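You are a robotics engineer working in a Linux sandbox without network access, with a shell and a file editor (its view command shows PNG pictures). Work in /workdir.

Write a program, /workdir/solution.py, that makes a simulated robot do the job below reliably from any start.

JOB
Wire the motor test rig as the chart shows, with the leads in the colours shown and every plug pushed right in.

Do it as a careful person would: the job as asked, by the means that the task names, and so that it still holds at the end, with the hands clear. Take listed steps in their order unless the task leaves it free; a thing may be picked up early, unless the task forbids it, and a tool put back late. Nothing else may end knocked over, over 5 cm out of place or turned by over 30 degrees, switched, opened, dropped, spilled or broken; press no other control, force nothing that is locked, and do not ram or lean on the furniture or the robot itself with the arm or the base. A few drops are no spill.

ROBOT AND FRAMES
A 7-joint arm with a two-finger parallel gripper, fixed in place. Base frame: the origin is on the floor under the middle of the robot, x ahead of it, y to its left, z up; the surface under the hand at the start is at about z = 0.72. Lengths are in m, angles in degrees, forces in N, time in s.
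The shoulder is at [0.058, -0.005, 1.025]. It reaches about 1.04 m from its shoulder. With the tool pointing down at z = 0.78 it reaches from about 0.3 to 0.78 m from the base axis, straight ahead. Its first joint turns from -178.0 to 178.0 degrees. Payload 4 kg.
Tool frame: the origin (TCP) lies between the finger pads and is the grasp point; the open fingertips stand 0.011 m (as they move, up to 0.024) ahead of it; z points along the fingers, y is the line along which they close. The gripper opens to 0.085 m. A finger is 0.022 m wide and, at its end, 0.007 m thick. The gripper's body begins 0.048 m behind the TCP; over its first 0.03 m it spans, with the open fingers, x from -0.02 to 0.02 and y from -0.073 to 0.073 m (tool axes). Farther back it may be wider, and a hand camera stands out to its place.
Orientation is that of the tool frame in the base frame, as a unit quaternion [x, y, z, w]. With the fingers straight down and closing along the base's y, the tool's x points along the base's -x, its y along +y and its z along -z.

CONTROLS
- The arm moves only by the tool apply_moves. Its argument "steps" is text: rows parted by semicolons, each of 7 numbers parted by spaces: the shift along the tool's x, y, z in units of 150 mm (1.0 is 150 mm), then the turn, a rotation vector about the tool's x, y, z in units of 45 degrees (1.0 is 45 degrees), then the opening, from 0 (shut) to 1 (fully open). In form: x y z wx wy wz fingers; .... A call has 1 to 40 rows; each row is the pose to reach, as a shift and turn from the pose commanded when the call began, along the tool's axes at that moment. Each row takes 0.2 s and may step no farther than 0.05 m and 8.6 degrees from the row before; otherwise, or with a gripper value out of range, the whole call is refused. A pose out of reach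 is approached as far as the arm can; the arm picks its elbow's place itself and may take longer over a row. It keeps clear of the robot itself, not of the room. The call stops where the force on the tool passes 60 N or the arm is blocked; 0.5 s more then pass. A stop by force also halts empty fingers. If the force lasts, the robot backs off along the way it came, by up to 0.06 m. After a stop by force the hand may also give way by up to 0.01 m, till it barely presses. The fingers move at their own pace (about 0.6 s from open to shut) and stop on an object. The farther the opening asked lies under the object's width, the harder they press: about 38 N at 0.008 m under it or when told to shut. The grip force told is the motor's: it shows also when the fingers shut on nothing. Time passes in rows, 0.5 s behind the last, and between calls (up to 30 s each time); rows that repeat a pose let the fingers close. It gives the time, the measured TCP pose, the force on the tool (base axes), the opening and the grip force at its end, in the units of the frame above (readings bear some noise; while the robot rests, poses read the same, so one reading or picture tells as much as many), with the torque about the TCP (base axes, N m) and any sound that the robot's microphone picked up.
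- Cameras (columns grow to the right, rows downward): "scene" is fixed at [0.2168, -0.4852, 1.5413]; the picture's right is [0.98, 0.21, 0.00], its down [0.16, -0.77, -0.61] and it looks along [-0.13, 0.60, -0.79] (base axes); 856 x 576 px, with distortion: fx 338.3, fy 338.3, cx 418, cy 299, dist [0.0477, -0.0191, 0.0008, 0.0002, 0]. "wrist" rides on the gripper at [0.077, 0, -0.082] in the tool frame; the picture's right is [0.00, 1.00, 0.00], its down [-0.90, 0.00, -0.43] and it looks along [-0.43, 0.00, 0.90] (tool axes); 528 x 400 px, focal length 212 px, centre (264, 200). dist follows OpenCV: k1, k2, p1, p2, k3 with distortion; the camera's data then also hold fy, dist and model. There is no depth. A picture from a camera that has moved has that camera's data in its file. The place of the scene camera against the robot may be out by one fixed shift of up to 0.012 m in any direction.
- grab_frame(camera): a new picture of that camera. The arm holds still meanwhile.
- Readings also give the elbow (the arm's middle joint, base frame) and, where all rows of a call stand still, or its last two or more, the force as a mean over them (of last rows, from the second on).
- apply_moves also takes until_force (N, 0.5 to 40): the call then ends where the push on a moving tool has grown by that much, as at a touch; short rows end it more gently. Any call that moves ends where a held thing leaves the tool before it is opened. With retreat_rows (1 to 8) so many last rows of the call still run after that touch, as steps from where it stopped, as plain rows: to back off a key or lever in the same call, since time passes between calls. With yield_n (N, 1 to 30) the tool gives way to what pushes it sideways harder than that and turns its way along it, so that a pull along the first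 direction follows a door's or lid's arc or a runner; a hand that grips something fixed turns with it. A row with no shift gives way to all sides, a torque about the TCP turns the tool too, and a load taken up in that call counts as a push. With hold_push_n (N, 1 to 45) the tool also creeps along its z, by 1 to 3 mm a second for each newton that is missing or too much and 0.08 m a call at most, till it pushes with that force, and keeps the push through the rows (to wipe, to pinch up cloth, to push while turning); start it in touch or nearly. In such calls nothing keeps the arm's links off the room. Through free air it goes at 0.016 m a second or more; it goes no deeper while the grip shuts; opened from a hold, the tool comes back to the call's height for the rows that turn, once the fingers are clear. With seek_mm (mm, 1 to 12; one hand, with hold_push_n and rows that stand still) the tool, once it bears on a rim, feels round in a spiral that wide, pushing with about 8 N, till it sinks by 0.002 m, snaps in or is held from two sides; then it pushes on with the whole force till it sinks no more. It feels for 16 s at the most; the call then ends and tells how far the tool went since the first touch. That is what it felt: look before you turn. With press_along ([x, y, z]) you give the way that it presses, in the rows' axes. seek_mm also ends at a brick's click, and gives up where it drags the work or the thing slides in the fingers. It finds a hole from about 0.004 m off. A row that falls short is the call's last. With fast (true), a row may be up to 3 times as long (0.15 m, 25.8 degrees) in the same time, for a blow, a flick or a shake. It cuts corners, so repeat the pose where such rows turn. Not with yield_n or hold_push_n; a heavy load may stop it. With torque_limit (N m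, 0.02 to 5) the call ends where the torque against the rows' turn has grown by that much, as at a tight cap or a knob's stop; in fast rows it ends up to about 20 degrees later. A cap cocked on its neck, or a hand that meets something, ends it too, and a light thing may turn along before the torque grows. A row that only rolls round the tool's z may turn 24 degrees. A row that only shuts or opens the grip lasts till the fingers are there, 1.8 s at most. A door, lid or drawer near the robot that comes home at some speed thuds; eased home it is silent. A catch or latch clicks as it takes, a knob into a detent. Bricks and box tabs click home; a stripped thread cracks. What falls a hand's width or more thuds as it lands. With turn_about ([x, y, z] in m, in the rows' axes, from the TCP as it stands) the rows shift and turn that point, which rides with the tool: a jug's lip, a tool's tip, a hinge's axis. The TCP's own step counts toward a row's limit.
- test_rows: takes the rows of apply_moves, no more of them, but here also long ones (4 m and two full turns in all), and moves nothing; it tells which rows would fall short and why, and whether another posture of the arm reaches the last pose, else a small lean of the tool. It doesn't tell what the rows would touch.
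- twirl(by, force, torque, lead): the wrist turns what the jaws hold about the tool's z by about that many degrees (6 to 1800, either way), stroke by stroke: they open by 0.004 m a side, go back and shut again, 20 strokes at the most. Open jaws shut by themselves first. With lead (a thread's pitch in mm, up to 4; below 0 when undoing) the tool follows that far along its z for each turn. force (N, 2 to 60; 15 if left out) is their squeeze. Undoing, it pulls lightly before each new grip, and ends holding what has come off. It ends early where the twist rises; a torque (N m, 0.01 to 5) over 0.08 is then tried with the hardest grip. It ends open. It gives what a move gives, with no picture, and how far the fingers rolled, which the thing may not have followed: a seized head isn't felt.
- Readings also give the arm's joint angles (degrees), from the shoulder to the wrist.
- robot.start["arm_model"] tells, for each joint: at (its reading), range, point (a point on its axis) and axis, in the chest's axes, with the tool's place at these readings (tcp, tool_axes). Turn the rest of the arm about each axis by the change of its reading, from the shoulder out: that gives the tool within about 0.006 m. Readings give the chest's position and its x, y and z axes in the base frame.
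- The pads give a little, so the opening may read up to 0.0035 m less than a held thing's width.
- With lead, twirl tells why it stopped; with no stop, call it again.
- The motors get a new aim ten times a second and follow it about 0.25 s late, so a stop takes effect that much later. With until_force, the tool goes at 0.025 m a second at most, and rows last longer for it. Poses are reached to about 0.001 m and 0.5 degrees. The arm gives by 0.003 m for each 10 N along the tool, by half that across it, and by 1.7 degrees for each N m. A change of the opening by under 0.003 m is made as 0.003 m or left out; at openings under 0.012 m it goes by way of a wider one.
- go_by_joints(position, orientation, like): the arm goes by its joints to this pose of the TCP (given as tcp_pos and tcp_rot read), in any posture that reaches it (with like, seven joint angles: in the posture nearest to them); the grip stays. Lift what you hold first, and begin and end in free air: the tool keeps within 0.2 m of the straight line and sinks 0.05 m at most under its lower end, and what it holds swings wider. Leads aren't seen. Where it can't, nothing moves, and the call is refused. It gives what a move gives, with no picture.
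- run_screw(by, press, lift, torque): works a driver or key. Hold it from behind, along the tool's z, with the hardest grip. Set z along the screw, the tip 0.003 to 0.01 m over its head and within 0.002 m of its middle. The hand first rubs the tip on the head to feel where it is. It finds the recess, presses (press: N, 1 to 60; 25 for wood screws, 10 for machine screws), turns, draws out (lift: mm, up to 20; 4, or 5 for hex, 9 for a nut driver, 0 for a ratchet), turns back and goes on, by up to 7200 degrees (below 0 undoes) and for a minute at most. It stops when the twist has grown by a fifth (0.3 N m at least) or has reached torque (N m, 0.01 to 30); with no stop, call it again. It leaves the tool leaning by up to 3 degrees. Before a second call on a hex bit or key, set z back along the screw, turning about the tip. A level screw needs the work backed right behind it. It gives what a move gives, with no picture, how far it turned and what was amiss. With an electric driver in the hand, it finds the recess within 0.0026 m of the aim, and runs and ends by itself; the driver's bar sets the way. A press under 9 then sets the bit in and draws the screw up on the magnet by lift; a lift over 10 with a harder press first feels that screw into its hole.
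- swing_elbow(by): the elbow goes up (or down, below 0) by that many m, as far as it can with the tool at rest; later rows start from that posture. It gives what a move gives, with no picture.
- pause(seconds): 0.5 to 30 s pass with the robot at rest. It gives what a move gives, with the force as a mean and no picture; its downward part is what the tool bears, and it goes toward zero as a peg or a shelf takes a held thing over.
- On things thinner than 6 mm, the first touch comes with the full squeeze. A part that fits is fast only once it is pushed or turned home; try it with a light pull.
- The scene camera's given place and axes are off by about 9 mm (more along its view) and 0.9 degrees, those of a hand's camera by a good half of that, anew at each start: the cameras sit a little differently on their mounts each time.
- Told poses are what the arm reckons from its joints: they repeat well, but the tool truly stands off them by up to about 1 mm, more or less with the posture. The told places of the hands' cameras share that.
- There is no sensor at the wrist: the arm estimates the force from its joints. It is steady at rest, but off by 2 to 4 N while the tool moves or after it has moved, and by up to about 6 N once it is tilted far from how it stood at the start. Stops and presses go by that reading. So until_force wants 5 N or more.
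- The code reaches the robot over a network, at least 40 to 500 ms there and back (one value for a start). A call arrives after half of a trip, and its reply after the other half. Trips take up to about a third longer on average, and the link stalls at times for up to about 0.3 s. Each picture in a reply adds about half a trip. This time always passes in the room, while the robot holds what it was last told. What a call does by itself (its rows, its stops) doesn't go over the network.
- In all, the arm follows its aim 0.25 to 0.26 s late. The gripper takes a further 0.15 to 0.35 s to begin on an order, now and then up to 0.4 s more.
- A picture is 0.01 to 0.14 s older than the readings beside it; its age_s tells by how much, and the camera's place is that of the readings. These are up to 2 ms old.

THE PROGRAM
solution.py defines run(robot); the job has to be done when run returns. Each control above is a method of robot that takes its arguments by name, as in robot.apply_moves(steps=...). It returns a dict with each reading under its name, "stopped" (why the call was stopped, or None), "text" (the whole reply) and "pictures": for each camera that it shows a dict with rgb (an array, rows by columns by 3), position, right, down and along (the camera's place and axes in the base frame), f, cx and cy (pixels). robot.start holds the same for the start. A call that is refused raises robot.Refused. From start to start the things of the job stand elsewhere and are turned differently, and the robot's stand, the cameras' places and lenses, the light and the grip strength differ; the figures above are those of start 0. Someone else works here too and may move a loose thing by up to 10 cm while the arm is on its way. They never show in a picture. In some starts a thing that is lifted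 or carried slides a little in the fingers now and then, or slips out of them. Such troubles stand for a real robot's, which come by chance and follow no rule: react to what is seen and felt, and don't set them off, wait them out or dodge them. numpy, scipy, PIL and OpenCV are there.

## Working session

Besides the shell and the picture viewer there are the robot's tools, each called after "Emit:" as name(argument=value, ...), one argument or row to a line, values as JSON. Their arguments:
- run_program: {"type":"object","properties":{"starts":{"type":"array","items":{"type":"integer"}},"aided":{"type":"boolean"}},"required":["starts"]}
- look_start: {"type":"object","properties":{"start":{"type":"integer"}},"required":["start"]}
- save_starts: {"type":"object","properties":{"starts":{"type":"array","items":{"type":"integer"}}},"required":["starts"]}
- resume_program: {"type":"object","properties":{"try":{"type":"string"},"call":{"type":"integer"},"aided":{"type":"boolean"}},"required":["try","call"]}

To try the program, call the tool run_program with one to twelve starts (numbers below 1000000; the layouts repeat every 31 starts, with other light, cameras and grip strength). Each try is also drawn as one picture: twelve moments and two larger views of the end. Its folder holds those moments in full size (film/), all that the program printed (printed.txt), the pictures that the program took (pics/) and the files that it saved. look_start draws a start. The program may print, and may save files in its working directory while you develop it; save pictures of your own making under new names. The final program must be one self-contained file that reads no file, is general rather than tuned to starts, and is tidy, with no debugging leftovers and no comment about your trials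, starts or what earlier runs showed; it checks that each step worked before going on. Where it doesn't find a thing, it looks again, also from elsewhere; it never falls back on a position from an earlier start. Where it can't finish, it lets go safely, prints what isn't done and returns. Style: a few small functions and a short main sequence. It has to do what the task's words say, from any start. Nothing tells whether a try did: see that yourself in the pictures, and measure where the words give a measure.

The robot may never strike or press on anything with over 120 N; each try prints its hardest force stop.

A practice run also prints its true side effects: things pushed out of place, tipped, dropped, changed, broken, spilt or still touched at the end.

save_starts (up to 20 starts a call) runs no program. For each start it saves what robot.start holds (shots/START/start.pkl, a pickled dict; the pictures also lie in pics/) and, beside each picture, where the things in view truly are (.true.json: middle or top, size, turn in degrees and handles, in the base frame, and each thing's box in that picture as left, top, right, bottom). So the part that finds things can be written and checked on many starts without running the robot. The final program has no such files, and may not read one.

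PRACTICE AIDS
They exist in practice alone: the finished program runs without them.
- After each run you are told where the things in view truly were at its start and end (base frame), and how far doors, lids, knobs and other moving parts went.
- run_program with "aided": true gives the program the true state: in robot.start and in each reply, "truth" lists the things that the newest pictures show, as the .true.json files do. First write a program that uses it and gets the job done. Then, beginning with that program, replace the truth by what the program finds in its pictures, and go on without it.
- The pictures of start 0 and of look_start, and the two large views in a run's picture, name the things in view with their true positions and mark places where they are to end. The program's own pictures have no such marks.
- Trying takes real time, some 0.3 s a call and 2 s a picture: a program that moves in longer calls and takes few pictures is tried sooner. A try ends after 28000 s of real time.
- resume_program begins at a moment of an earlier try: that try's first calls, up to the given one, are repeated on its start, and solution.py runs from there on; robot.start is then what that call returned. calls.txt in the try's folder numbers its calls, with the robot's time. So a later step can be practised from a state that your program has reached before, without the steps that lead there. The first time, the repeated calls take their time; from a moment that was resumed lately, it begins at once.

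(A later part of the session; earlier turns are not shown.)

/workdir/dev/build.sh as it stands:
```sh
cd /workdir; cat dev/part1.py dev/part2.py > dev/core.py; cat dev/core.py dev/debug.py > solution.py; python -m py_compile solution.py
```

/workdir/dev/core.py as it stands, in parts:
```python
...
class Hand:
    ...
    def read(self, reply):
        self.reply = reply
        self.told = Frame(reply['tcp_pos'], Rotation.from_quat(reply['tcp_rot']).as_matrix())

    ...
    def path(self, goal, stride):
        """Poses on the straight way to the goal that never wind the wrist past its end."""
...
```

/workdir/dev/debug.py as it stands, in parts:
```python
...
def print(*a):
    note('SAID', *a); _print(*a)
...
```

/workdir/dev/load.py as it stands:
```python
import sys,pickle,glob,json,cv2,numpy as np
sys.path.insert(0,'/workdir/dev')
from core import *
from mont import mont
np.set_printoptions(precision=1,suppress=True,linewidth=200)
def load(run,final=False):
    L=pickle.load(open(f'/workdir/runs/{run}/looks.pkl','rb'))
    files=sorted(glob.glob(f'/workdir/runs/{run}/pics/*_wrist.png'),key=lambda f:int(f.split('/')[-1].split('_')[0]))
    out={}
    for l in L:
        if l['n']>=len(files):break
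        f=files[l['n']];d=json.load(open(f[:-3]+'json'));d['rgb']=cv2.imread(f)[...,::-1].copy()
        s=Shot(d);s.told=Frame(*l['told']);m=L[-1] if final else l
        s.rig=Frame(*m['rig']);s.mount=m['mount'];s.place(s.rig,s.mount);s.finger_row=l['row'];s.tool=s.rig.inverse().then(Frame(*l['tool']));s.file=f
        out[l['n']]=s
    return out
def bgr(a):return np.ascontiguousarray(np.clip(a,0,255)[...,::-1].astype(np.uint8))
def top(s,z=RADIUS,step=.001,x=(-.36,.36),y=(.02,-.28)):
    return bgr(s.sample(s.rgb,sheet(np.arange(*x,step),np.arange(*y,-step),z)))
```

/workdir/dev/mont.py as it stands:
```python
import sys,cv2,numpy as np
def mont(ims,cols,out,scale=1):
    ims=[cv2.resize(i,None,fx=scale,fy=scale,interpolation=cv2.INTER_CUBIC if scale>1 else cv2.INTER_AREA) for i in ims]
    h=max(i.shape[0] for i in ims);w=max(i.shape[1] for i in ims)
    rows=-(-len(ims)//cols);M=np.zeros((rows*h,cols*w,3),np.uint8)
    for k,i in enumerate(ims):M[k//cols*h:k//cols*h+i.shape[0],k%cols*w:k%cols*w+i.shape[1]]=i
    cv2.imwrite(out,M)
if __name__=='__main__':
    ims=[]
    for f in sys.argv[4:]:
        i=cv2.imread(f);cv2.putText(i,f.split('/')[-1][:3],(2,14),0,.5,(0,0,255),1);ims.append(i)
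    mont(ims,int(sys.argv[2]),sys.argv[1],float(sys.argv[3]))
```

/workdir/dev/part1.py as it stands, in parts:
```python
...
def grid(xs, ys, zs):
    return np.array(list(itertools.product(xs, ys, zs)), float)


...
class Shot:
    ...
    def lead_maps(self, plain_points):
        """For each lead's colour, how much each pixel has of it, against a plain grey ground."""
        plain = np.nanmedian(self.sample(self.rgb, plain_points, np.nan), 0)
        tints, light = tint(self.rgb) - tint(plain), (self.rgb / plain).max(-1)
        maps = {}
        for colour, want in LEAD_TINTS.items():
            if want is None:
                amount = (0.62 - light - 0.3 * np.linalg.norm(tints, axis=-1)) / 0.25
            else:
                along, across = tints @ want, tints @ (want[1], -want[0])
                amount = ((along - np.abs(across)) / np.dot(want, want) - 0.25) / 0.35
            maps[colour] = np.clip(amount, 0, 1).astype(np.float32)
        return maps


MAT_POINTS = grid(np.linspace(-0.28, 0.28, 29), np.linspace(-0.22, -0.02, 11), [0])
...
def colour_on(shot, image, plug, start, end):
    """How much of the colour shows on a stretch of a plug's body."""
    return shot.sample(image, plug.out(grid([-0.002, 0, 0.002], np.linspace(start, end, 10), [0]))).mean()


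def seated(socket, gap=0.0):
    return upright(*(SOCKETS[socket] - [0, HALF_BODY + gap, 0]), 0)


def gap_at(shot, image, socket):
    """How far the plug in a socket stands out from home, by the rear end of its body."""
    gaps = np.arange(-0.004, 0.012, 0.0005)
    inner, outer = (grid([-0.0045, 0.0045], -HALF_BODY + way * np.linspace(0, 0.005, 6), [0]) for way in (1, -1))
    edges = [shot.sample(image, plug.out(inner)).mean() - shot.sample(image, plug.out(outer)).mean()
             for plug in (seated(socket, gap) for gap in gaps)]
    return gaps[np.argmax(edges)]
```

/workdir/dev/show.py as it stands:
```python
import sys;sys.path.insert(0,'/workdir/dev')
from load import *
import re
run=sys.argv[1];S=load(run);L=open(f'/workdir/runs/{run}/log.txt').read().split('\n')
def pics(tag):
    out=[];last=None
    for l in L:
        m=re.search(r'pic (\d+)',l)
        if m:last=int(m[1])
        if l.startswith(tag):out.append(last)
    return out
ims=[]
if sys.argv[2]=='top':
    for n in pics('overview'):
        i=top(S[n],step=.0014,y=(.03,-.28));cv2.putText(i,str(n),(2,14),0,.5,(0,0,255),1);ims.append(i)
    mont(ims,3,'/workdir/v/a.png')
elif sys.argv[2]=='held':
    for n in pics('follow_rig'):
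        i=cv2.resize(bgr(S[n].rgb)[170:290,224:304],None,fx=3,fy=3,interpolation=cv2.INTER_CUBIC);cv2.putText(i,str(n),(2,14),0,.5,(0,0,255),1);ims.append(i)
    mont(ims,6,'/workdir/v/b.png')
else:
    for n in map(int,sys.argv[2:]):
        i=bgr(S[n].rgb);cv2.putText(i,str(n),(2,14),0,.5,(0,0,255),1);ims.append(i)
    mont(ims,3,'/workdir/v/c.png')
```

Emit:
run_program(
  starts=[0,2,9],
)

```text
start 0: the program ran to its end; ended at 878 s after 509 calls; force stops 0; side effects: none; picture: runs/020_start0/film.png
truly, at the start (base frame, m): red test lead middle [0.407, 0.361, 0.742]; red plug middle [0.479, 0.269, 0.746], turned 48.0 degrees; red plug middle [0.507, 0.3, 0.746], turned 48.0 degrees; black test lead middle [0.648, 0.047, 0.742]; black plug middle [0.549, 0.108, 0.746], turned 48.0 degrees; black plug middle [0.577, 0.139, 0.746], turned 48.0 degrees; yellow test lead middle [0.358, 0.305, 0.742]; yellow plug middle [0.43, 0.213, 0.746], turned 48.0 degrees; yellow plug middle [0.458, 0.245, 0.746], turned 48.0 degrees; green test lead middle [0.457, 0.416, 0.742]; green plug middle [0.528, 0.324, 0.746], turned 48.0 degrees; green plug middle [0.556, 0.355, 0.746], turned 48.0 degrees; blue test lead middle [0.697, 0.102, 0.742]; blue plug middle [0.598, 0.163, 0.746], turned 48.0 degrees; blue plug middle [0.626, 0.194, 0.746], turned 48.0 degrees; test rig board middle [0.587, 0.27, 0.787], turned -42.0 degrees
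truly, at the end (base frame, m): red test lead middle [0.446, 0.371, 0.756]; red plug middle [0.551, 0.402, 0.776], turned 139.0 degrees; red plug middle [0.499, 0.448, 0.776], turned 138.0 degrees; black test lead middle [0.453, 0.345, 0.758]; black plug middle [0.469, 0.475, 0.776], turned -41.0 degrees; black plug middle [0.581, 0.375, 0.776], turned -41.0 degrees; yellow test lead middle [0.608, 0.236, 0.765]; yellow plug middle [0.695, 0.273, 0.776], turned 140.0 degrees; yellow plug middle [0.611, 0.349, 0.776], turned 139.0 degrees; green test lead middle [0.722, 0.122, 0.763]; green plug middle [0.839, 0.145, 0.776], turned -42.0 degrees; green plug middle [0.728, 0.244, 0.776], turned 142.0 degrees; blue test lead middle [0.639, 0.185, 0.76]; blue plug middle [0.641, 0.322, 0.776], turned -41.0 degrees; blue plug middle [0.779, 0.198, 0.776], turned 138.0 degrees; test rig board middle [0.589, 0.271, 0.787], turned -42.0 degrees
the fingers did not close on a plug
the fingers did not close on a plug
the fingers did not close on a plug
no loose plug is in sight
no loose plug is in sight
no loose plug is in sight
no loose plug is in sight
no loose plug is in sight
no loose plug is in sight
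no loose plug is in sight
no loose plug is in sight
no loose plug is in sight
no loose plug is in sight
no loose plug is in sight
Not done: driver GND

start 2: the program ran to its end; ended at 645 s after 371 calls; force stops 0; side effects: none; picture: runs/020_start2/film.png
truly, at the start (base frame, m): red test lead middle [0.236, 0.39, 0.742]; red plug middle [0.309, 0.298, 0.746], turned 49.0 degrees; red plug middle [0.336, 0.33, 0.746], turned 49.0 degrees; black test lead middle [0.479, 0.077, 0.742]; black plug middle [0.379, 0.138, 0.746], turned 49.0 degrees; black plug middle [0.407, 0.169, 0.746], turned 49.0 degrees; yellow test lead middle [0.188, 0.334, 0.742]; yellow plug middle [0.26, 0.243, 0.746], turned 49.0 degrees; yellow plug middle [0.288, 0.274, 0.746], turned 49.0 degrees; green test lead middle [0.285, 0.445, 0.742]; green plug middle [0.358, 0.354, 0.746], turned 49.0 degrees; green plug middle [0.385, 0.385, 0.746], turned 49.0 degrees; blue test lead middle [0.528, 0.133, 0.742]; blue plug middle [0.428, 0.193, 0.746], turned 49.0 degrees; blue plug middle [0.456, 0.225, 0.746], turned 49.0 degrees; test rig board middle [0.417, 0.301, 0.787], turned -41.0 degrees
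truly, at the end (base frame, m): red test lead middle [0.303, 0.41, 0.763]; red plug middle [0.379, 0.432, 0.776], turned 139.0 degrees; red plug middle [0.326, 0.478, 0.776], turned 138.0 degrees; black test lead middle [0.281, 0.374, 0.757]; black plug middle [0.296, 0.504, 0.776], turned -40.0 degrees; black plug middle [0.409, 0.405, 0.776], turned -40.0 degrees; yellow test lead middle [0.297, 0.354, 0.754]; yellow plug middle [0.258, 0.237, 0.746], turned -153.0 degrees; yellow plug middle [0.439, 0.379, 0.776], turned 140.0 degrees; green test lead middle [0.539, 0.149, 0.757]; green plug middle [0.669, 0.177, 0.776], turned 139.0 degrees; green plug middle [0.557, 0.275, 0.776], turned 140.0 degrees; blue test lead middle [0.47, 0.214, 0.76]; blue plug middle [0.469, 0.353, 0.776], turned -40.0 degrees; blue plug middle [0.609, 0.23, 0.776], turned 138.0 degrees; test rig board middle [0.417, 0.302, 0.787], turned -41.0 degrees
the arm does not reach a pose
the arm does not reach a pose
the arm does not reach a pose
the arm does not reach a pose
the arm does not reach a pose
the arm does not reach a pose
the arm does not reach a pose
the arm does not reach a pose
the arm does not reach a pose
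the arm does not reach a pose
the arm does not reach a pose
the arm does not reach a pose
the arm does not reach a pose
the arm does not reach a pose
the arm does not reach a pose
Not done: motor PLUS, driver GND

start 9: the program ran to its end; ended at 1254 s after 656 calls; force stops 0; side effects: none; picture: runs/020_start9/film.png
truly, at the start (base frame, m): red test lead middle [0.304, 0.474, 0.742]; red plug middle [0.375, 0.381, 0.746], turned 48.0 degrees; red plug middle [0.403, 0.412, 0.746], turned 48.0 degrees; black test lead middle [0.542, 0.158, 0.742]; black plug middle [0.443, 0.22, 0.746], turned 48.0 degrees; black plug middle [0.471, 0.251, 0.746], turned 48.0 degrees; yellow test lead middle [0.254, 0.419, 0.742]; yellow plug middle [0.325, 0.326, 0.746], turned 48.0 degrees; yellow plug middle [0.353, 0.358, 0.746], turned 48.0 degrees; green test lead middle [0.353, 0.529, 0.742]; green plug middle [0.424, 0.436, 0.746], turned 48.0 degrees; green plug middle [0.452, 0.467, 0.746], turned 48.0 degrees; blue test lead middle [0.592, 0.214, 0.742]; blue plug middle [0.493, 0.275, 0.746], turned 48.0 degrees; blue plug middle [0.521, 0.306, 0.746], turned 48.0 degrees
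truly, at the end (base frame, m): red test lead middle [0.315, 0.45, 0.757]; red plug middle [0.417, 0.485, 0.776], turned 142.0 degrees; red plug middle [0.363, 0.529, 0.776], turned 141.0 degrees; black test lead middle [0.322, 0.423, 0.759]; black plug middle [0.331, 0.554, 0.776], turned -38.0 degrees; black plug middle [0.448, 0.46, 0.776], turned -43.0 degrees; yellow test lead middle [0.456, 0.313, 0.759]; yellow plug middle [0.568, 0.365, 0.776], turned 142.0 degrees; yellow plug middle [0.48, 0.435, 0.776], turned 142.0 degrees; green test lead middle [0.605, 0.215, 0.764]; green plug middle [0.719, 0.245, 0.776], turned -39.0 degrees; green plug middle [0.603, 0.338, 0.776], turned 144.0 degrees; blue test lead middle [0.519, 0.273, 0.76]; blue plug middle [0.511, 0.41, 0.776], turned -37.0 degrees; blue plug middle [0.657, 0.295, 0.776], turned 141.0 degrees; test rig board middle [0.462, 0.357, 0.787], turned -39.0 degrees
no loose plug is in sight
a move was stopped: stopped in row 2: the arm was blocked; the commanded pose is now the measured one
no loose plug is in sight
a move was stopped: stopped in row 2: the arm was blocked; the commanded pose is now the measured one
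no loose plug is in sight
no loose plug is in sight
a move was stopped: stopped in row 2: the arm was blocked; the commanded pose is now the measured one
a move was stopped: stopped in row 2: the arm was blocked; the commanded pose is now the measured one
no loose plug is in sight
no loose plug is in sight
no loose plug is in sight
no loose plug is in sight
no loose plug is in sight
Not done: driver GND
```

```bash
cd /workdir; python dev/brief.py 020 | awk '/^==/{n=0} {n++; if (n<=19) print}' | cut -c1-420
```

```text
== 020_start0
 |J |fit_rig ([641.6, 327.8, 739.3, -41.8]), [-4. , 1.9, 2.9, 3. , 12.8, 0.6]))
p9#28 n0 green 8 |[-88 -37 6 -89 0] [0.89, 0.9] |s10 r-15 l15 b2.5 |[0. 0.3 0.5] w12.4 |c0.99 |rig [-0. 0.1] |seek[-0 11.1 0] 13:14.4 13:17.1* 16:17.5
p13#54 n1 green 11 |[-104 -72 6 -2 -4] [0.88, 0.89] |s0 r0 l20 b6.8 |[0. -0.1 0.7] w12.1 |c0.98 |rig [-0. 0.3] |seek[0 9.8 -1] 13:11.8 13:14.4* 16:15.4
p17#81 n2 red 3 |[-88 -153 6 -90 0] [0.9, 0.87] |s0 r0 l15 b6.0 |[0. 0.5 0.7] w12.1 |c1.00 |rig [0.2 -0.1] |seek[-0 8.6 -0] 13:10.5 13:13.1* 16:14.6
p21#107 n3 red 2 |[-82 -106 6 -101 0] [0.88, 0.88] |s0 r0 l15 b6.0 |[0. -0.3 0.8] w12.1 |c1.00 |rig [0.1 -0. ] |seek[-0 7.9 1] 13:10.6 13:14.9* 16:14.9
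p25#133 n4 blue 6 |[84 -153 6 89 0] [0.86, 0.84] |s0 r0 l15 b6.0 |[0. -0.7 0.7] w12.1 |c0.99 |rig [0. 0.5] |seek[-0 9.5 -1] 13:14.1* 13:14.5
p29#158 n5 blue 9 |[82 -105 5 28 -5] [0.87, 0.88] |s0 r0 l15 b6.0 |[0. -0.2 0.4] w12.1 |c0.88 |rig [-0. 0.4] |seek[-0 7.4 -4] 13:9.0 13:10.2 16:12.2 20:15.5* 24:15.8
p33#187 n6 black 1 |[84 -228 6 89 0] [0.78, 0.82] |s0 r0 l15 b6.0 |[0. 0.1 0.9] w12.1 |c0.82 |rig [-0.3 -0.5] |seek[0 8.7 -1] 13:10.2 13:11.3 16:13.1 20:16.3* 24:17.1
p37#215 n7 black 4 |[54 -164 7 -89 9] [0.77, 0.74] |s0 r0 l15 b5.0 |[0. -0.5 0.8] w12.1 |c1.00 |rig [0.3 0.6] |seek[-0 5.6 5] 13:11.2 13:16.4* 16:16.6
p41#241 n7 yellow 7 |[-95 -201 6 -76 0] [0.84, 0.76] |s0 r0 l15 b6.0 |SAID the fingers did not close on a plug
p44#257 n7 yellow 7 |[-95 -201 6 -76 0] [0.85, 0.77] |s0 r0 l15 b6.0 |SAID the fingers did not close on a plug
p47#273 n7 yellow 5 |[-90 -183 9 -85 7] [0.85, 0.79] |s20 r0 l15 b6.7 |SAID the fingers did not close on a plug |J
p50#290 n7 yellow 5 |[-88 -171 6 -77 0] [0.89, 0.87] |s0 r0 l15 b6.0 |[0. -1.2 4.4] w12.1 |c1.00 |rig [-0. 0.2] |seek[0 11.5 -2] 13:14.3 13:16.2 16:18.3* 20:18.8
p54#318 n8 yellow 7 |[-79 -195 6 135 0] [0.87, 0.86] |s-10 r0 l15 b6.0 |[0. -0. 0.2] w12.1 |c1.00 |rig [0.1 0.6] |seek[-0 8.4 0] 13:11.9 13:14.0* 16:14.4
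p58#344 n9 |SAID no loose plug is in sight
p63#359 n9 |SAID no loose plug is in sight
p68#374 n9 |SAID no loose plug is in sight
p73#389 n9 |SAID no loose plug is in sight |J
== 020_start2
 |J |fit_rig ([470.3, 359.7, 739.1, -41.3]), [-1.2, 1.9, 2.3, 3.2, -2.7, -5. ])) |J
p9#29 n0 green 8 |SAID the arm does not reach a pose |J
p11#39 n0 green 8 |SAID the arm does not reach a pose |J
p13#49 n0 green 11 |[-88 -79 6 -90 0] [0.87, 0.89] |s0 r0 l15 b6.0 |[0. 0.5 0.8] w11.8 |c1.00 |rig [-0.2 0. ] |seek[0 8.6 -0] 13:13.7* 13:13.9 |J
p17#75 n1 green 8 |[-4 -47 7 40 -6] [0.89, 0.9] |s0 r0 l20 b7.2 |[0. 0.8 1.1] w11.8 |c0.99 |rig [0.2 0.2] |seek[0 8.2 -3] 13:10.1 13:11.3 16:13.4 20:15.3* 24:15.4 |J
p21#105 n2 red 3 |[-86 -156 6 -82 0] [0.89, 0.88] |s0 r0 l15 b6.0 |[0. 0.3 0.7] w11.8 |c1.00 |rig [-0.1 -0. ] |seek[0 8.3 -0] 13:13.1* 13:13.2
p25#130 n3 red 2 |[61 -97 6 -94 0] [0.89, 0.87] |s0 r0 l15 b6.0 |[0. -0.6 2.4] w11.8 |c1.00 |rig [-0.2 0.2] |seek[0 9.3 -0] 13:13.8* 13:14.1
p29#155 n4 blue 6 |[84 -154 6 90 0] [0.86, 0.86] |s0 r0 l15 b6.0 |[0. -0.3 0.8] w11.8 |c1.00 |rig [0.2 0.1] |seek[0 9.7 -0] 13:10.9 13:14.0 16:16.6* 20:16.9
p33#182 n5 blue 9 |[81 -109 6 31 0] [0.88, 0.86] |s0 r0 l15 b6.0 |[0. 0.1 0.7] w11.8 |c1.00 |rig [0.4 0.4] |seek[-0 9.3 -1] 13:12.1 13:15.1* 16:15.3
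p37#208 n6 black 1 |[84 -227 6 89 0] [0.75, 0.83] |s0 r0 l15 b6.0 |[0. -0.5 0.7] w11.5 |c0.95 |rig [-0.5 -0.2] |seek[0 10.1 -1] 13:15.9* 13:16.1
p41#233 n7 black 4 |[57 -167 6 -82 0] [0.77, 0.74] |s0 r0 l15 b6.0 |[0. -0.2 0.7] w11.5 |c0.77 |rig [-0.1 0.4] |seek[0 8.3 -0] 13:13.3* 13:13.5
p45#258 n7 yellow 7 |SAID the arm does not reach a pose
p46#264 n7 yellow 7 |SAID the arm does not reach a pose |J
p47#271 n7 yellow 5 |[-88 -179 6 -83 0] [0.89, 0.89] |s0 r0 l15 b6.0 |[0. 0.4 0.6] w11.8 |c1.00 |rig [0. -0.] |seek[0 8.3 -0] 13:9.7 13:12.4 16:14.2* 20:14.5
p51#298 n8 yellow 7 |SAID the arm does not reach a pose |J
p52#305 n8 yellow 7 |SAID the arm does not reach a pose |J
p53#312 n8 yellow 7 |SAID the arm does not reach a pose |J
p54#319 n8 yellow 7 |SAID the arm does not reach a pose |J
== 020_start9
 |J |fit_rig ([538.1, 440. , 739.1, -42.1]), [3.4, 1.3, -2.3, 12.2, 1.7, -0.9]))
p9#28 n0 green 8 |[-88 -36 6 -91 0] [0.87, 0.87] |s10 r-15 l15 b2.5 |[0. -0.6 0.9] w12.3 |c0.98 |rig [0.2 0. ] |seek[0 11.1 -1] 13:13.3 13:15.2 16:17.3* 20:18.9
p13#55 n1 green 11 |[-117 -75 6 18 -5] [0.87, 0.87] |s0 r0 l15 b6.6 |[0. -0.3 0.8] w12.0 |c0.95 |rig [0.4 0.1] |seek[-1 7.8 -3] 13:9.5 13:10.2 16:11.1 20:13.8 24:15.9*
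p17#84 n2 red 3 |[-88 -153 9 -90 5] [0.88, 0.88] |s0 r0 l15 b7.1 |[0. 0.6 1. ] w12.0 |c1.00 |rig [-0.5 0.5] |seek[-0 6.4 4] 13:14.7* 13:14.8
p21#109 n3 red 2 |[-80 -104 6 -101 0] [0.86, 0.86] |s0 r0 l15 b6.0 |[0. -0.6 1.1] w12.0 |c1.00 |rig [-0.1 0.4] |seek[-0 8.4 -1] 13:11.6 13:14.1* 16:14.3
p25#136 n4 blue 6 |[85 -154 6 89 0] [0.86, 0.85] |s0 r0 l15 b6.0 |[0. -0.1 0.8] w12.0 |c0.99 |rig [0.3 -0.3] |seek[-0 12.3 -0]* 13:13.5
p29#160 n5 blue 9 |[80 -106 6 32 -8] [0.86, 0.85] |s0 r0 l15 b7.1 |[0. 0.1 0.8] w12.3 |c0.84 |rig [0.1 -0.2] |seek[-0 6.0 -6] 13:7.4 13:9.6 16:13.5 20:16.2* 24:16.3
p33#189 n6 black 1 |[83 -227 6 90 8] [0.75, 0.82] |s0 r0 l15 b3.7 |[0. -0.8 1. ] w11.6 |c1.00 |rig [-0.8 0.6] |seek[-0 9.6 -3] 13:15.0* 13:15.1
p37#214 n7 black 4 |[57 -167 6 -77 0] [0.72, 0.75] |s0 r0 l15 b6.0 |[0. 0.3 1.1] w12.0 |c0.87 |rig [0.3 0.5] |seek[-0 9.1 -1] 13:13.5* 13:13.7
p41#239 n8 yellow 7 |[-88 -228 6 -89 0] [0.86, 0.85] |s0 r0 l15 b6.0 |[0. -1. 0.8] w12.0 |c1.00 |rig [0.1 0. ] |seek[-0 8.2 -1] 13:11.0 13:13.9* 16:14.2
p45#265 n9 yellow 5 |[-84 -157 6 62 0] [0.84, 0.86] |s0 r0 l15 b6.0 |[0. 0.2 1.1] w12.0 |c1.00 |rig [0.1 0.4] |seek[-0 8.8 -1] 13:13.9* 13:14.1
p49#290 n10 |c0.99 |g3: -0.5 |c0.91 |g3: 0.0 |c0.82 |g7: -0.5 |c0.92 |g7: 1.0 |c1.00 |g11: 0.0 |c1.00 |g11: 2.0 |c0.98 |g9: -0.5 |c0.96 |g9: 0.5 |c0.46 |c0.43
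p54#305 n9 |SAID no loose plug is in sight
p59#320 n9 black 4 |[-77 -13 36 1 -5] [0.7, 0.72] |s0 r0 l15 b9.0 |[0. -0.2 0.2] w11.6 |#340 apply t734.6 [-77.5 -27.6 54.6] h1.3 l7.1 r-1 F [-0.5 0.5 -1. ] w11.6 stopped in row 2: the arm was blocked |SAID a move was stopped: stopped in row 2: the arm was blocked; the commanded pose is now  |J |fit_rig ([532.5, 435.9, 739. , -41.3]), [3.3, 2. , -2.1, 12.8, 0.8, -0.7]))
p73#371 n9 |SAID no loose plug is in sight
p78#386 n9 black 4 |[-77 -13 37 2 -6] [0.7, 0.73] |s0 r0 l15 b9.0 |[0. -0.1 1.2] w12.0 |#406 apply t842.3 [-76.8 -26.7 56.2] h1.4 l6.8 r-1 F [-0.7 0.5 -0.9] w12.0 stopped in row 2: the arm was blocked |SAID a move was stopped: stopped in row 2: the arm was blocked; the commanded pose is now  |J |fit_rig ([527. , 430.8, 739. , -40.5]), [3.4, 1.5, -2. , 12.2, 1.5, -0.1]))
p92#436 n9 |SAID no loose plug is in sight
p97#451 n9 |SAID no loose plug is in sight
```

```bash
cd /workdir; python dev/show.py 020_start9 49 50 51 52 53 41; grep -B7 -m1 "does not reach" runs/020_start2/log.txt | cut -c1-200;  grep -A7 -m1 "next_step yellow 7" runs/020_start2/log.txt | cut -c1-200; python - <<'EOF'
import pickle
s=pickle.load(open('/workdir/shots/2/start.pkl','rb'));print(s['arm_model']['range'])
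EOF
```

```text
next_step green 8
  #30 apply t46.8 [ -87.1 -116.9  149.5] h0.1 l15.3 r0 F [ 3.7 -1.2  2.3] w85.1 q [31, 21, -26, 119, 24, 28, -25]   
  #31 pause t47.9 [ -86.6 -117.7  149.2] h0.1 l15.6 r0 F [ 1.5 -0.3  1.1] w85.1 q [31, 21, -26, 120, 24, 28, -25]   
  #32 pic 10 
  #33 apply t50.4 [ -86.9 -189.8  143.1] h0.1 l27.3 r0 F [ 2.4 -1.9 -0.9] w85.1 q [67, 10, 16, 145, 44, -2, -47]   
  #34 apply t51.2 [ -87.  -189.9  143. ] h0.1 l27.3 r0 F [ 2.5 -1.9 -0.9] w85.1 q [67, 10, 16, 145, 44, -2, -47]   
  #35 apply t52.0 [ -87.  -189.9  143.1] h0.1 l27.3 r0 F [ 2.5 -1.9 -0.9] w85.1 q [67, 10, 16, 145, 44, -2, -47]   
SAID the arm does not reach a pose
next_step yellow 7
  #259 apply t471.2 [ -77.5 -292.5  163.7] h0.2 l15.6 r0 F [ 0.5 -1.7  0.8] w85.1 q [41, -4, -9, 145, -1, 24, -1]   
  #260 apply t472.3 [ -78.6 -294.6  162.3] h0.2 l15.6 r0 F [ 2.1 -0.8  1.7] w85.1 q [27, -4, -22, 145, -4, 23, 3]   
  #261 apply t473.4 [ -80.3 -295.4  160.6] h0.2 l15.6 r0 F [ 2.2 -0.4  1.3] w85.1 q [10, -4, -38, 145, -7, 23, 6]   
SAID the arm does not reach a pose
  #262 apply t474.9 [   1.2 -191.   259.6] h-0.2 l15.1 r-0 F [ 0.3 -0.8  1. ] w85.1 q [6, 1, -28, 117, -4, 47, 17]   
  #263 pause t476.0 [   0.7 -190.7  259.7] h-0.2 l15.1 r0 F [ 0.6 -1.3  0.3] w85.1 q [6, 1, -28, 117, -4, 47, 17]   
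  #264 pic 46 
[[-175.0, 175.0], [-126.0, 126.0], [-175.0, 175.0], [2.0, 145.0], [-175.0, 175.0], [-117.0, 117.0], [-175.0, 175.0]]
```

View /workdir/v/c.png

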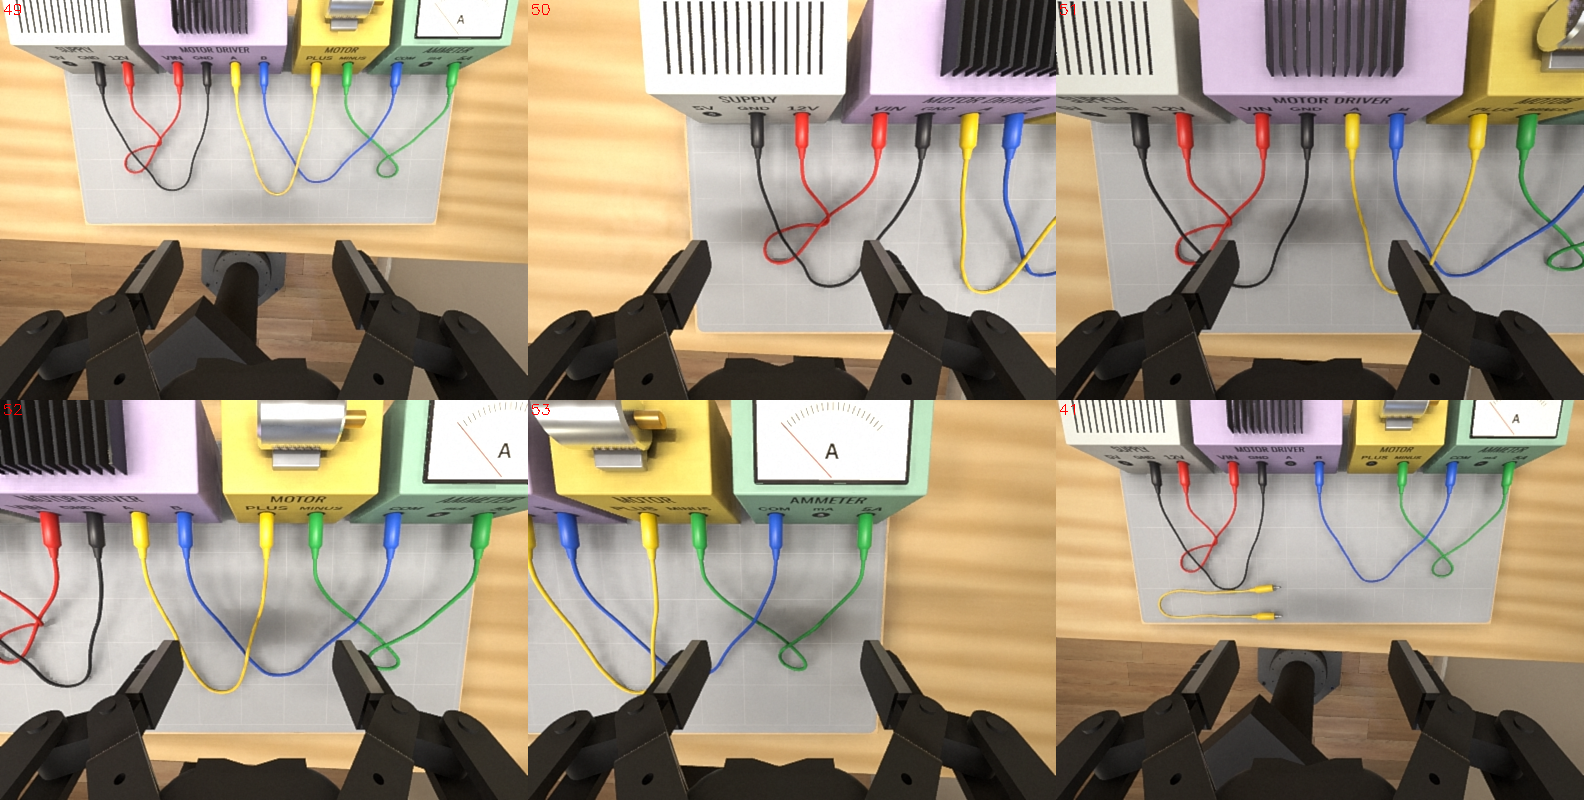

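```bash
cd /workdir; cat > dev/crop.py <<'EOF'
import sys;sys.path.insert(0,'/workdir/dev')
from load import *
run=sys.argv[1];S=load(run);x,y=float(sys.argv[2])/1000,float(sys.argv[3])/1000;ims=[]
for n in map(int,sys.argv[4:]):
    i=top(S[n],step=.0005,x=(x-.08,x+.08),y=(y+.06,y-.06));cv2.putText(i,str(n),(2,14),0,.5,(0,0,255),1);ims.append(i)
mont(ims,4,'/workdir/v/c.png')
EOF
python dev/crop.py 020_start0 -95 -195 42 43 45 48 49 51 55 56; grep -A9 -m3 "next_step yellow" runs/020_start0/log.txt >/dev/null; awk '/next_step yellow/{n++} n>=1 && n<=4' runs/020_start0/log.txt | grep -A4 plan_grasp | cut -c1-130
```

```text
plan_grasp skew 0 roll 0 lean 15 bite 6.0
  #248 apply t479.3 [-101.8 -202.4  136.2] h-75.8 l15.0 r0 F [-1.8 -0.8 -0.7] w23.6 q [57, 28, 19, 109, 9, 40, -74]   
  #249 apply t480.5 [-102.8 -203.4   44.5] h-76.0 l15.1 r0 F [ 0.4 -1.2  1.3] w23.6 q [56, 39, 18, 113, 7, 24, -76]   
  #250 apply t482.1 [-103.1 -203.1   35.8] h-76.2 l14.9 r-0 F [-2.2 -2.1  2.1] w23.6 q [56, 40, 18, 114, 7, 23, -76] {'until_force
  #251 apply t483.3 [-102.  -203.5   38.3] h-76.2 l14.9 r-0 F [-1.6 -1.3  6. ] w0.0 q [56, 39, 18, 114, 7, 23, -76]   
--
plan_grasp skew 0 roll 0 lean 15 bite 6.0
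  #264 apply t499.8 [-101.5 -201.9  136.4] h-75.9 l14.9 r-0 F [-1.1 -0.4  0. ] w24.5 q [50, 27, 9, 109, 15, 40, -80]   
  #265 apply t501.0 [-102.5 -203.3   44.5] h-75.2 l14.9 r0 F [-1.1 -1.   0.3] w24.5 q [51, 38, 12, 113, 16, 25, -84]   
  #266 apply t502.6 [-101.9 -202.6   36.6] h-75.7 l14.9 r-0 F [-1.1 -1.2  2.2] w24.5 q [51, 39, 12, 114, 16, 23, -84] {'until_forc
  #267 apply t504.2 [-102.6 -203.    38.3] h-75.5 l15.3 r-0 F [ 0.2 -2.   6.5] w0.0 q [52, 39, 12, 114, 16, 24, -85]   
--
plan_grasp skew 20 roll 0 lean 15 bite 6.7
  #280 apply t521.1 [ -97.2 -187.   136.7] h-64.2 l21.3 r0 F [-1.5  0.3  0.7] w34.1 q [50, 27, 6, 112, 29, 35, -84]   
  #281 apply t522.3 [ -99.  -188.    44.4] h-64.7 l21.4 r0 F [-0.8  0.   0.8] w34.1 q [55, 39, 13, 116, 35, 19, -94]   
  #282 apply t524.0 [ -98.3 -187.7   33.7] h-64.5 l21.4 r0 F [ 0.9 -0.7  0.8] w34.1 q [56, 40, 14, 116, 35, 17, -95] {'until_force
  #283 apply t525.3 [ -98.1 -184.1   38.6] h-64.9 l21.8 r-0 F [ 1.8 -1.2 10.6] w0.0 q [56, 40, 15, 116, 35, 17, -95]   
--
plan_grasp skew 0 roll 0 lean 15 bite 6.0
  #297 apply t544.1 [ -94.2 -172.   136.8] h-76.8 l15.2 r0 F [-1.  -0.5 -0.4] w23.6 q [54, 31, 16, 103, 9, 42, -75]   
  #298 apply t545.3 [ -95.8 -173.4   44. ] h-76.9 l14.9 r-0 F [-0.8 -0.7  0.4] w23.6 q [53, 41, 16, 107, 8, 28, -77]   
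  #299 apply t546.7 [ -96.1 -169.7   31.5] h-77.4 l15.0 r-0 F [-2.2  0.8  9. ] w23.6 q [53, 42, 16, 107, 8, 27, -78] {'until_force
  #300 apply t547.9 [ -96.8 -169.9   30.9] h-77.3 l14.8 r-0 F [-3.1 -0.4  7.6] w12.1 q [53, 43, 16, 107, 7, 27, -78]   
```

View /workdir/v/c.png

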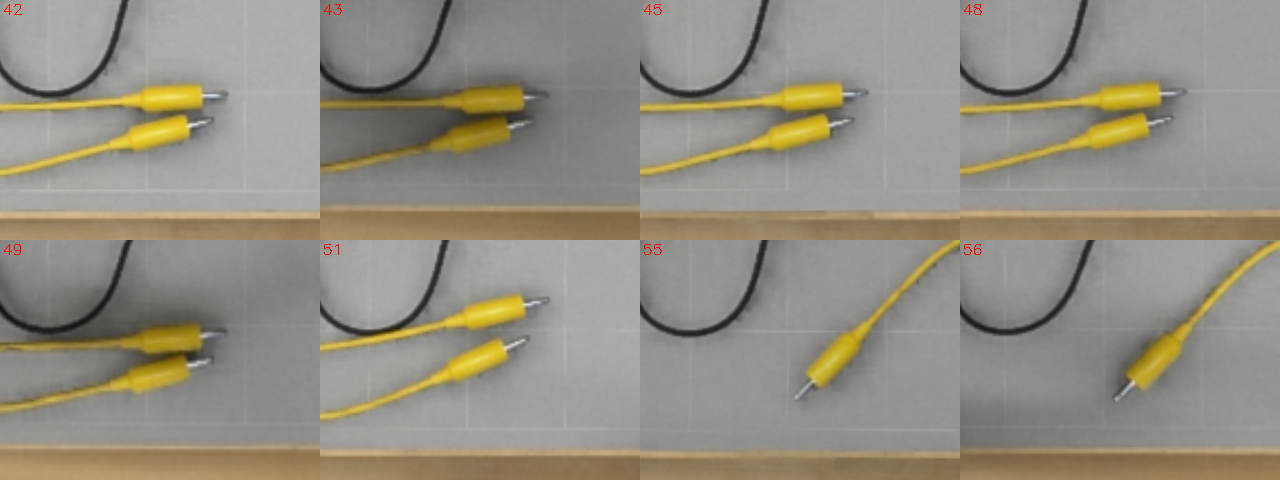

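```bash
cd /workdir; python - <<'EOF'
p=open('/workdir/dev/part1.py').read()
p=p.replace("""                amount = (0.62 - light - 0.3 * np.linalg.norm(tints, axis=-1)) / 0.25
""","""                amount = (0.62 - light - 0.3 * np.linalg.norm(tints, axis=-1)) / 0.25
                amount = cv2.morphologyEx(amount, cv2.MORPH_CLOSE, np.ones((3, 3)))
""")
p=p.replace("grid([-0.002, 0, 0.002], np.linspace(start, end, 10), [0])","grid(np.linspace(-0.0045, 0.0045, 5), np.linspace(start, end, 10), [0])")
open('/workdir/dev/part1.py','w').write(p)
EOF
sh dev/build.sh; cat > dev/t_seat.py <<'EOF'
import sys;sys.path.insert(0,'/workdir/dev')
from load import *
import re
W={2:'red',3:'red',1:'black',4:'black',5:'yellow',7:'yellow',8:'green',11:'green',6:'blue',9:'blue'}
for run in sys.argv[1:]:
    S=load(run);L=open(f'/workdir/runs/{run}/log.txt').read().split('\n');last=None;n=0;filled=set();res={};sock=None
    for l in L:
        m=re.search(r'pic (\d+)',l)
        if m:last=int(m[1])
        if l.startswith('next_step'):sock=int(l.split()[-1])
        if l.startswith('pushed') and 'snap' in l:filled.add(sock)
        if l.startswith('overview') and last<62:
            s=S[last];maps=s.lead_maps(MAT_POINTS)
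            for k,c in W.items():
                res.setdefault((k,k in filled),[]).append((colour_on(s,maps[c],seated(k),-.013,0),gap_at(s,maps[c],k)*1000))
    print(run)
    for k in sorted(W):
        a=np.array(res.get((k,False),[[0,0]]));b=np.array(res.get((k,True),[[1,0]]))
        print(k,W[k],'empty max %.2f'%a[:,0].max(),'filled min %.2f'%b[:,0].min(),'gap %.1f..%.1f'%(b[:,1].min(),b[:,1].max()))
EOF
python dev/t_seat.py 020_start0 020_start2 020_start9
```

```text
020_start0
1 black empty max 0.00 filled min 0.74 gap -2.0..2.0
2 red empty max 0.00 filled min 0.99 gap 0.0..2.0
3 red empty max 0.00 filled min 0.99 gap -0.5..0.5
4 black empty max 0.00 filled min 0.71 gap -1.5..-0.5
5 yellow empty max 0.00 filled min 1.00 gap 0.0..1.0
6 blue empty max 0.00 filled min 0.95 gap -1.5..0.0
7 yellow empty max 0.00 filled min 1.00 gap 0.0..0.0
8 green empty max 0.00 filled min 0.99 gap -1.0..0.5
9 blue empty max 0.00 filled min 0.99 gap 0.0..1.5
11 green empty max 0.00 filled min 0.99 gap -1.0..1.0
020_start2
1 black empty max 0.00 filled min 0.78 gap -0.5..6.5
2 red empty max 0.00 filled min 0.99 gap 0.0..1.5
3 red empty max 0.00 filled min 0.99 gap -1.0..0.0
4 black empty max 0.01 filled min 0.74 gap -1.0..-0.5
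5 yellow empty max 0.00 filled min 0.97 gap -0.5..1.0
6 blue empty max 0.00 filled min 0.96 gap -1.5..0.0
7 yellow empty max 0.00 filled min 1.00 gap 0.0..0.0
8 green empty max 0.00 filled min 1.00 gap -0.5..0.5
9 blue empty max 0.00 filled min 0.98 gap -1.0..1.5
11 green empty max 0.00 filled min 0.99 gap 0.0..2.5
020_start9
1 black empty max 0.00 filled min 0.70 gap -0.5..0.5
2 red empty max 0.00 filled min 0.93 gap -1.0..1.5
3 red empty max 0.00 filled min 0.95 gap -1.0..0.5
4 black empty max 0.00 filled min 0.68 gap -1.5..-0.5
5 yellow empty max 0.00 filled min 0.88 gap 0.0..0.0
6 blue empty max 0.00 filled min 0.89 gap -2.0..-0.5
7 yellow empty max 0.00 filled min 0.91 gap 0.5..0.5
8 green empty max 0.00 filled min 0.99 gap -0.5..0.5
9 blue empty max 0.00 filled min 0.98 gap -0.5..1.0
11 green empty max 0.00 filled min 0.98 gap -2.5..2.0
```

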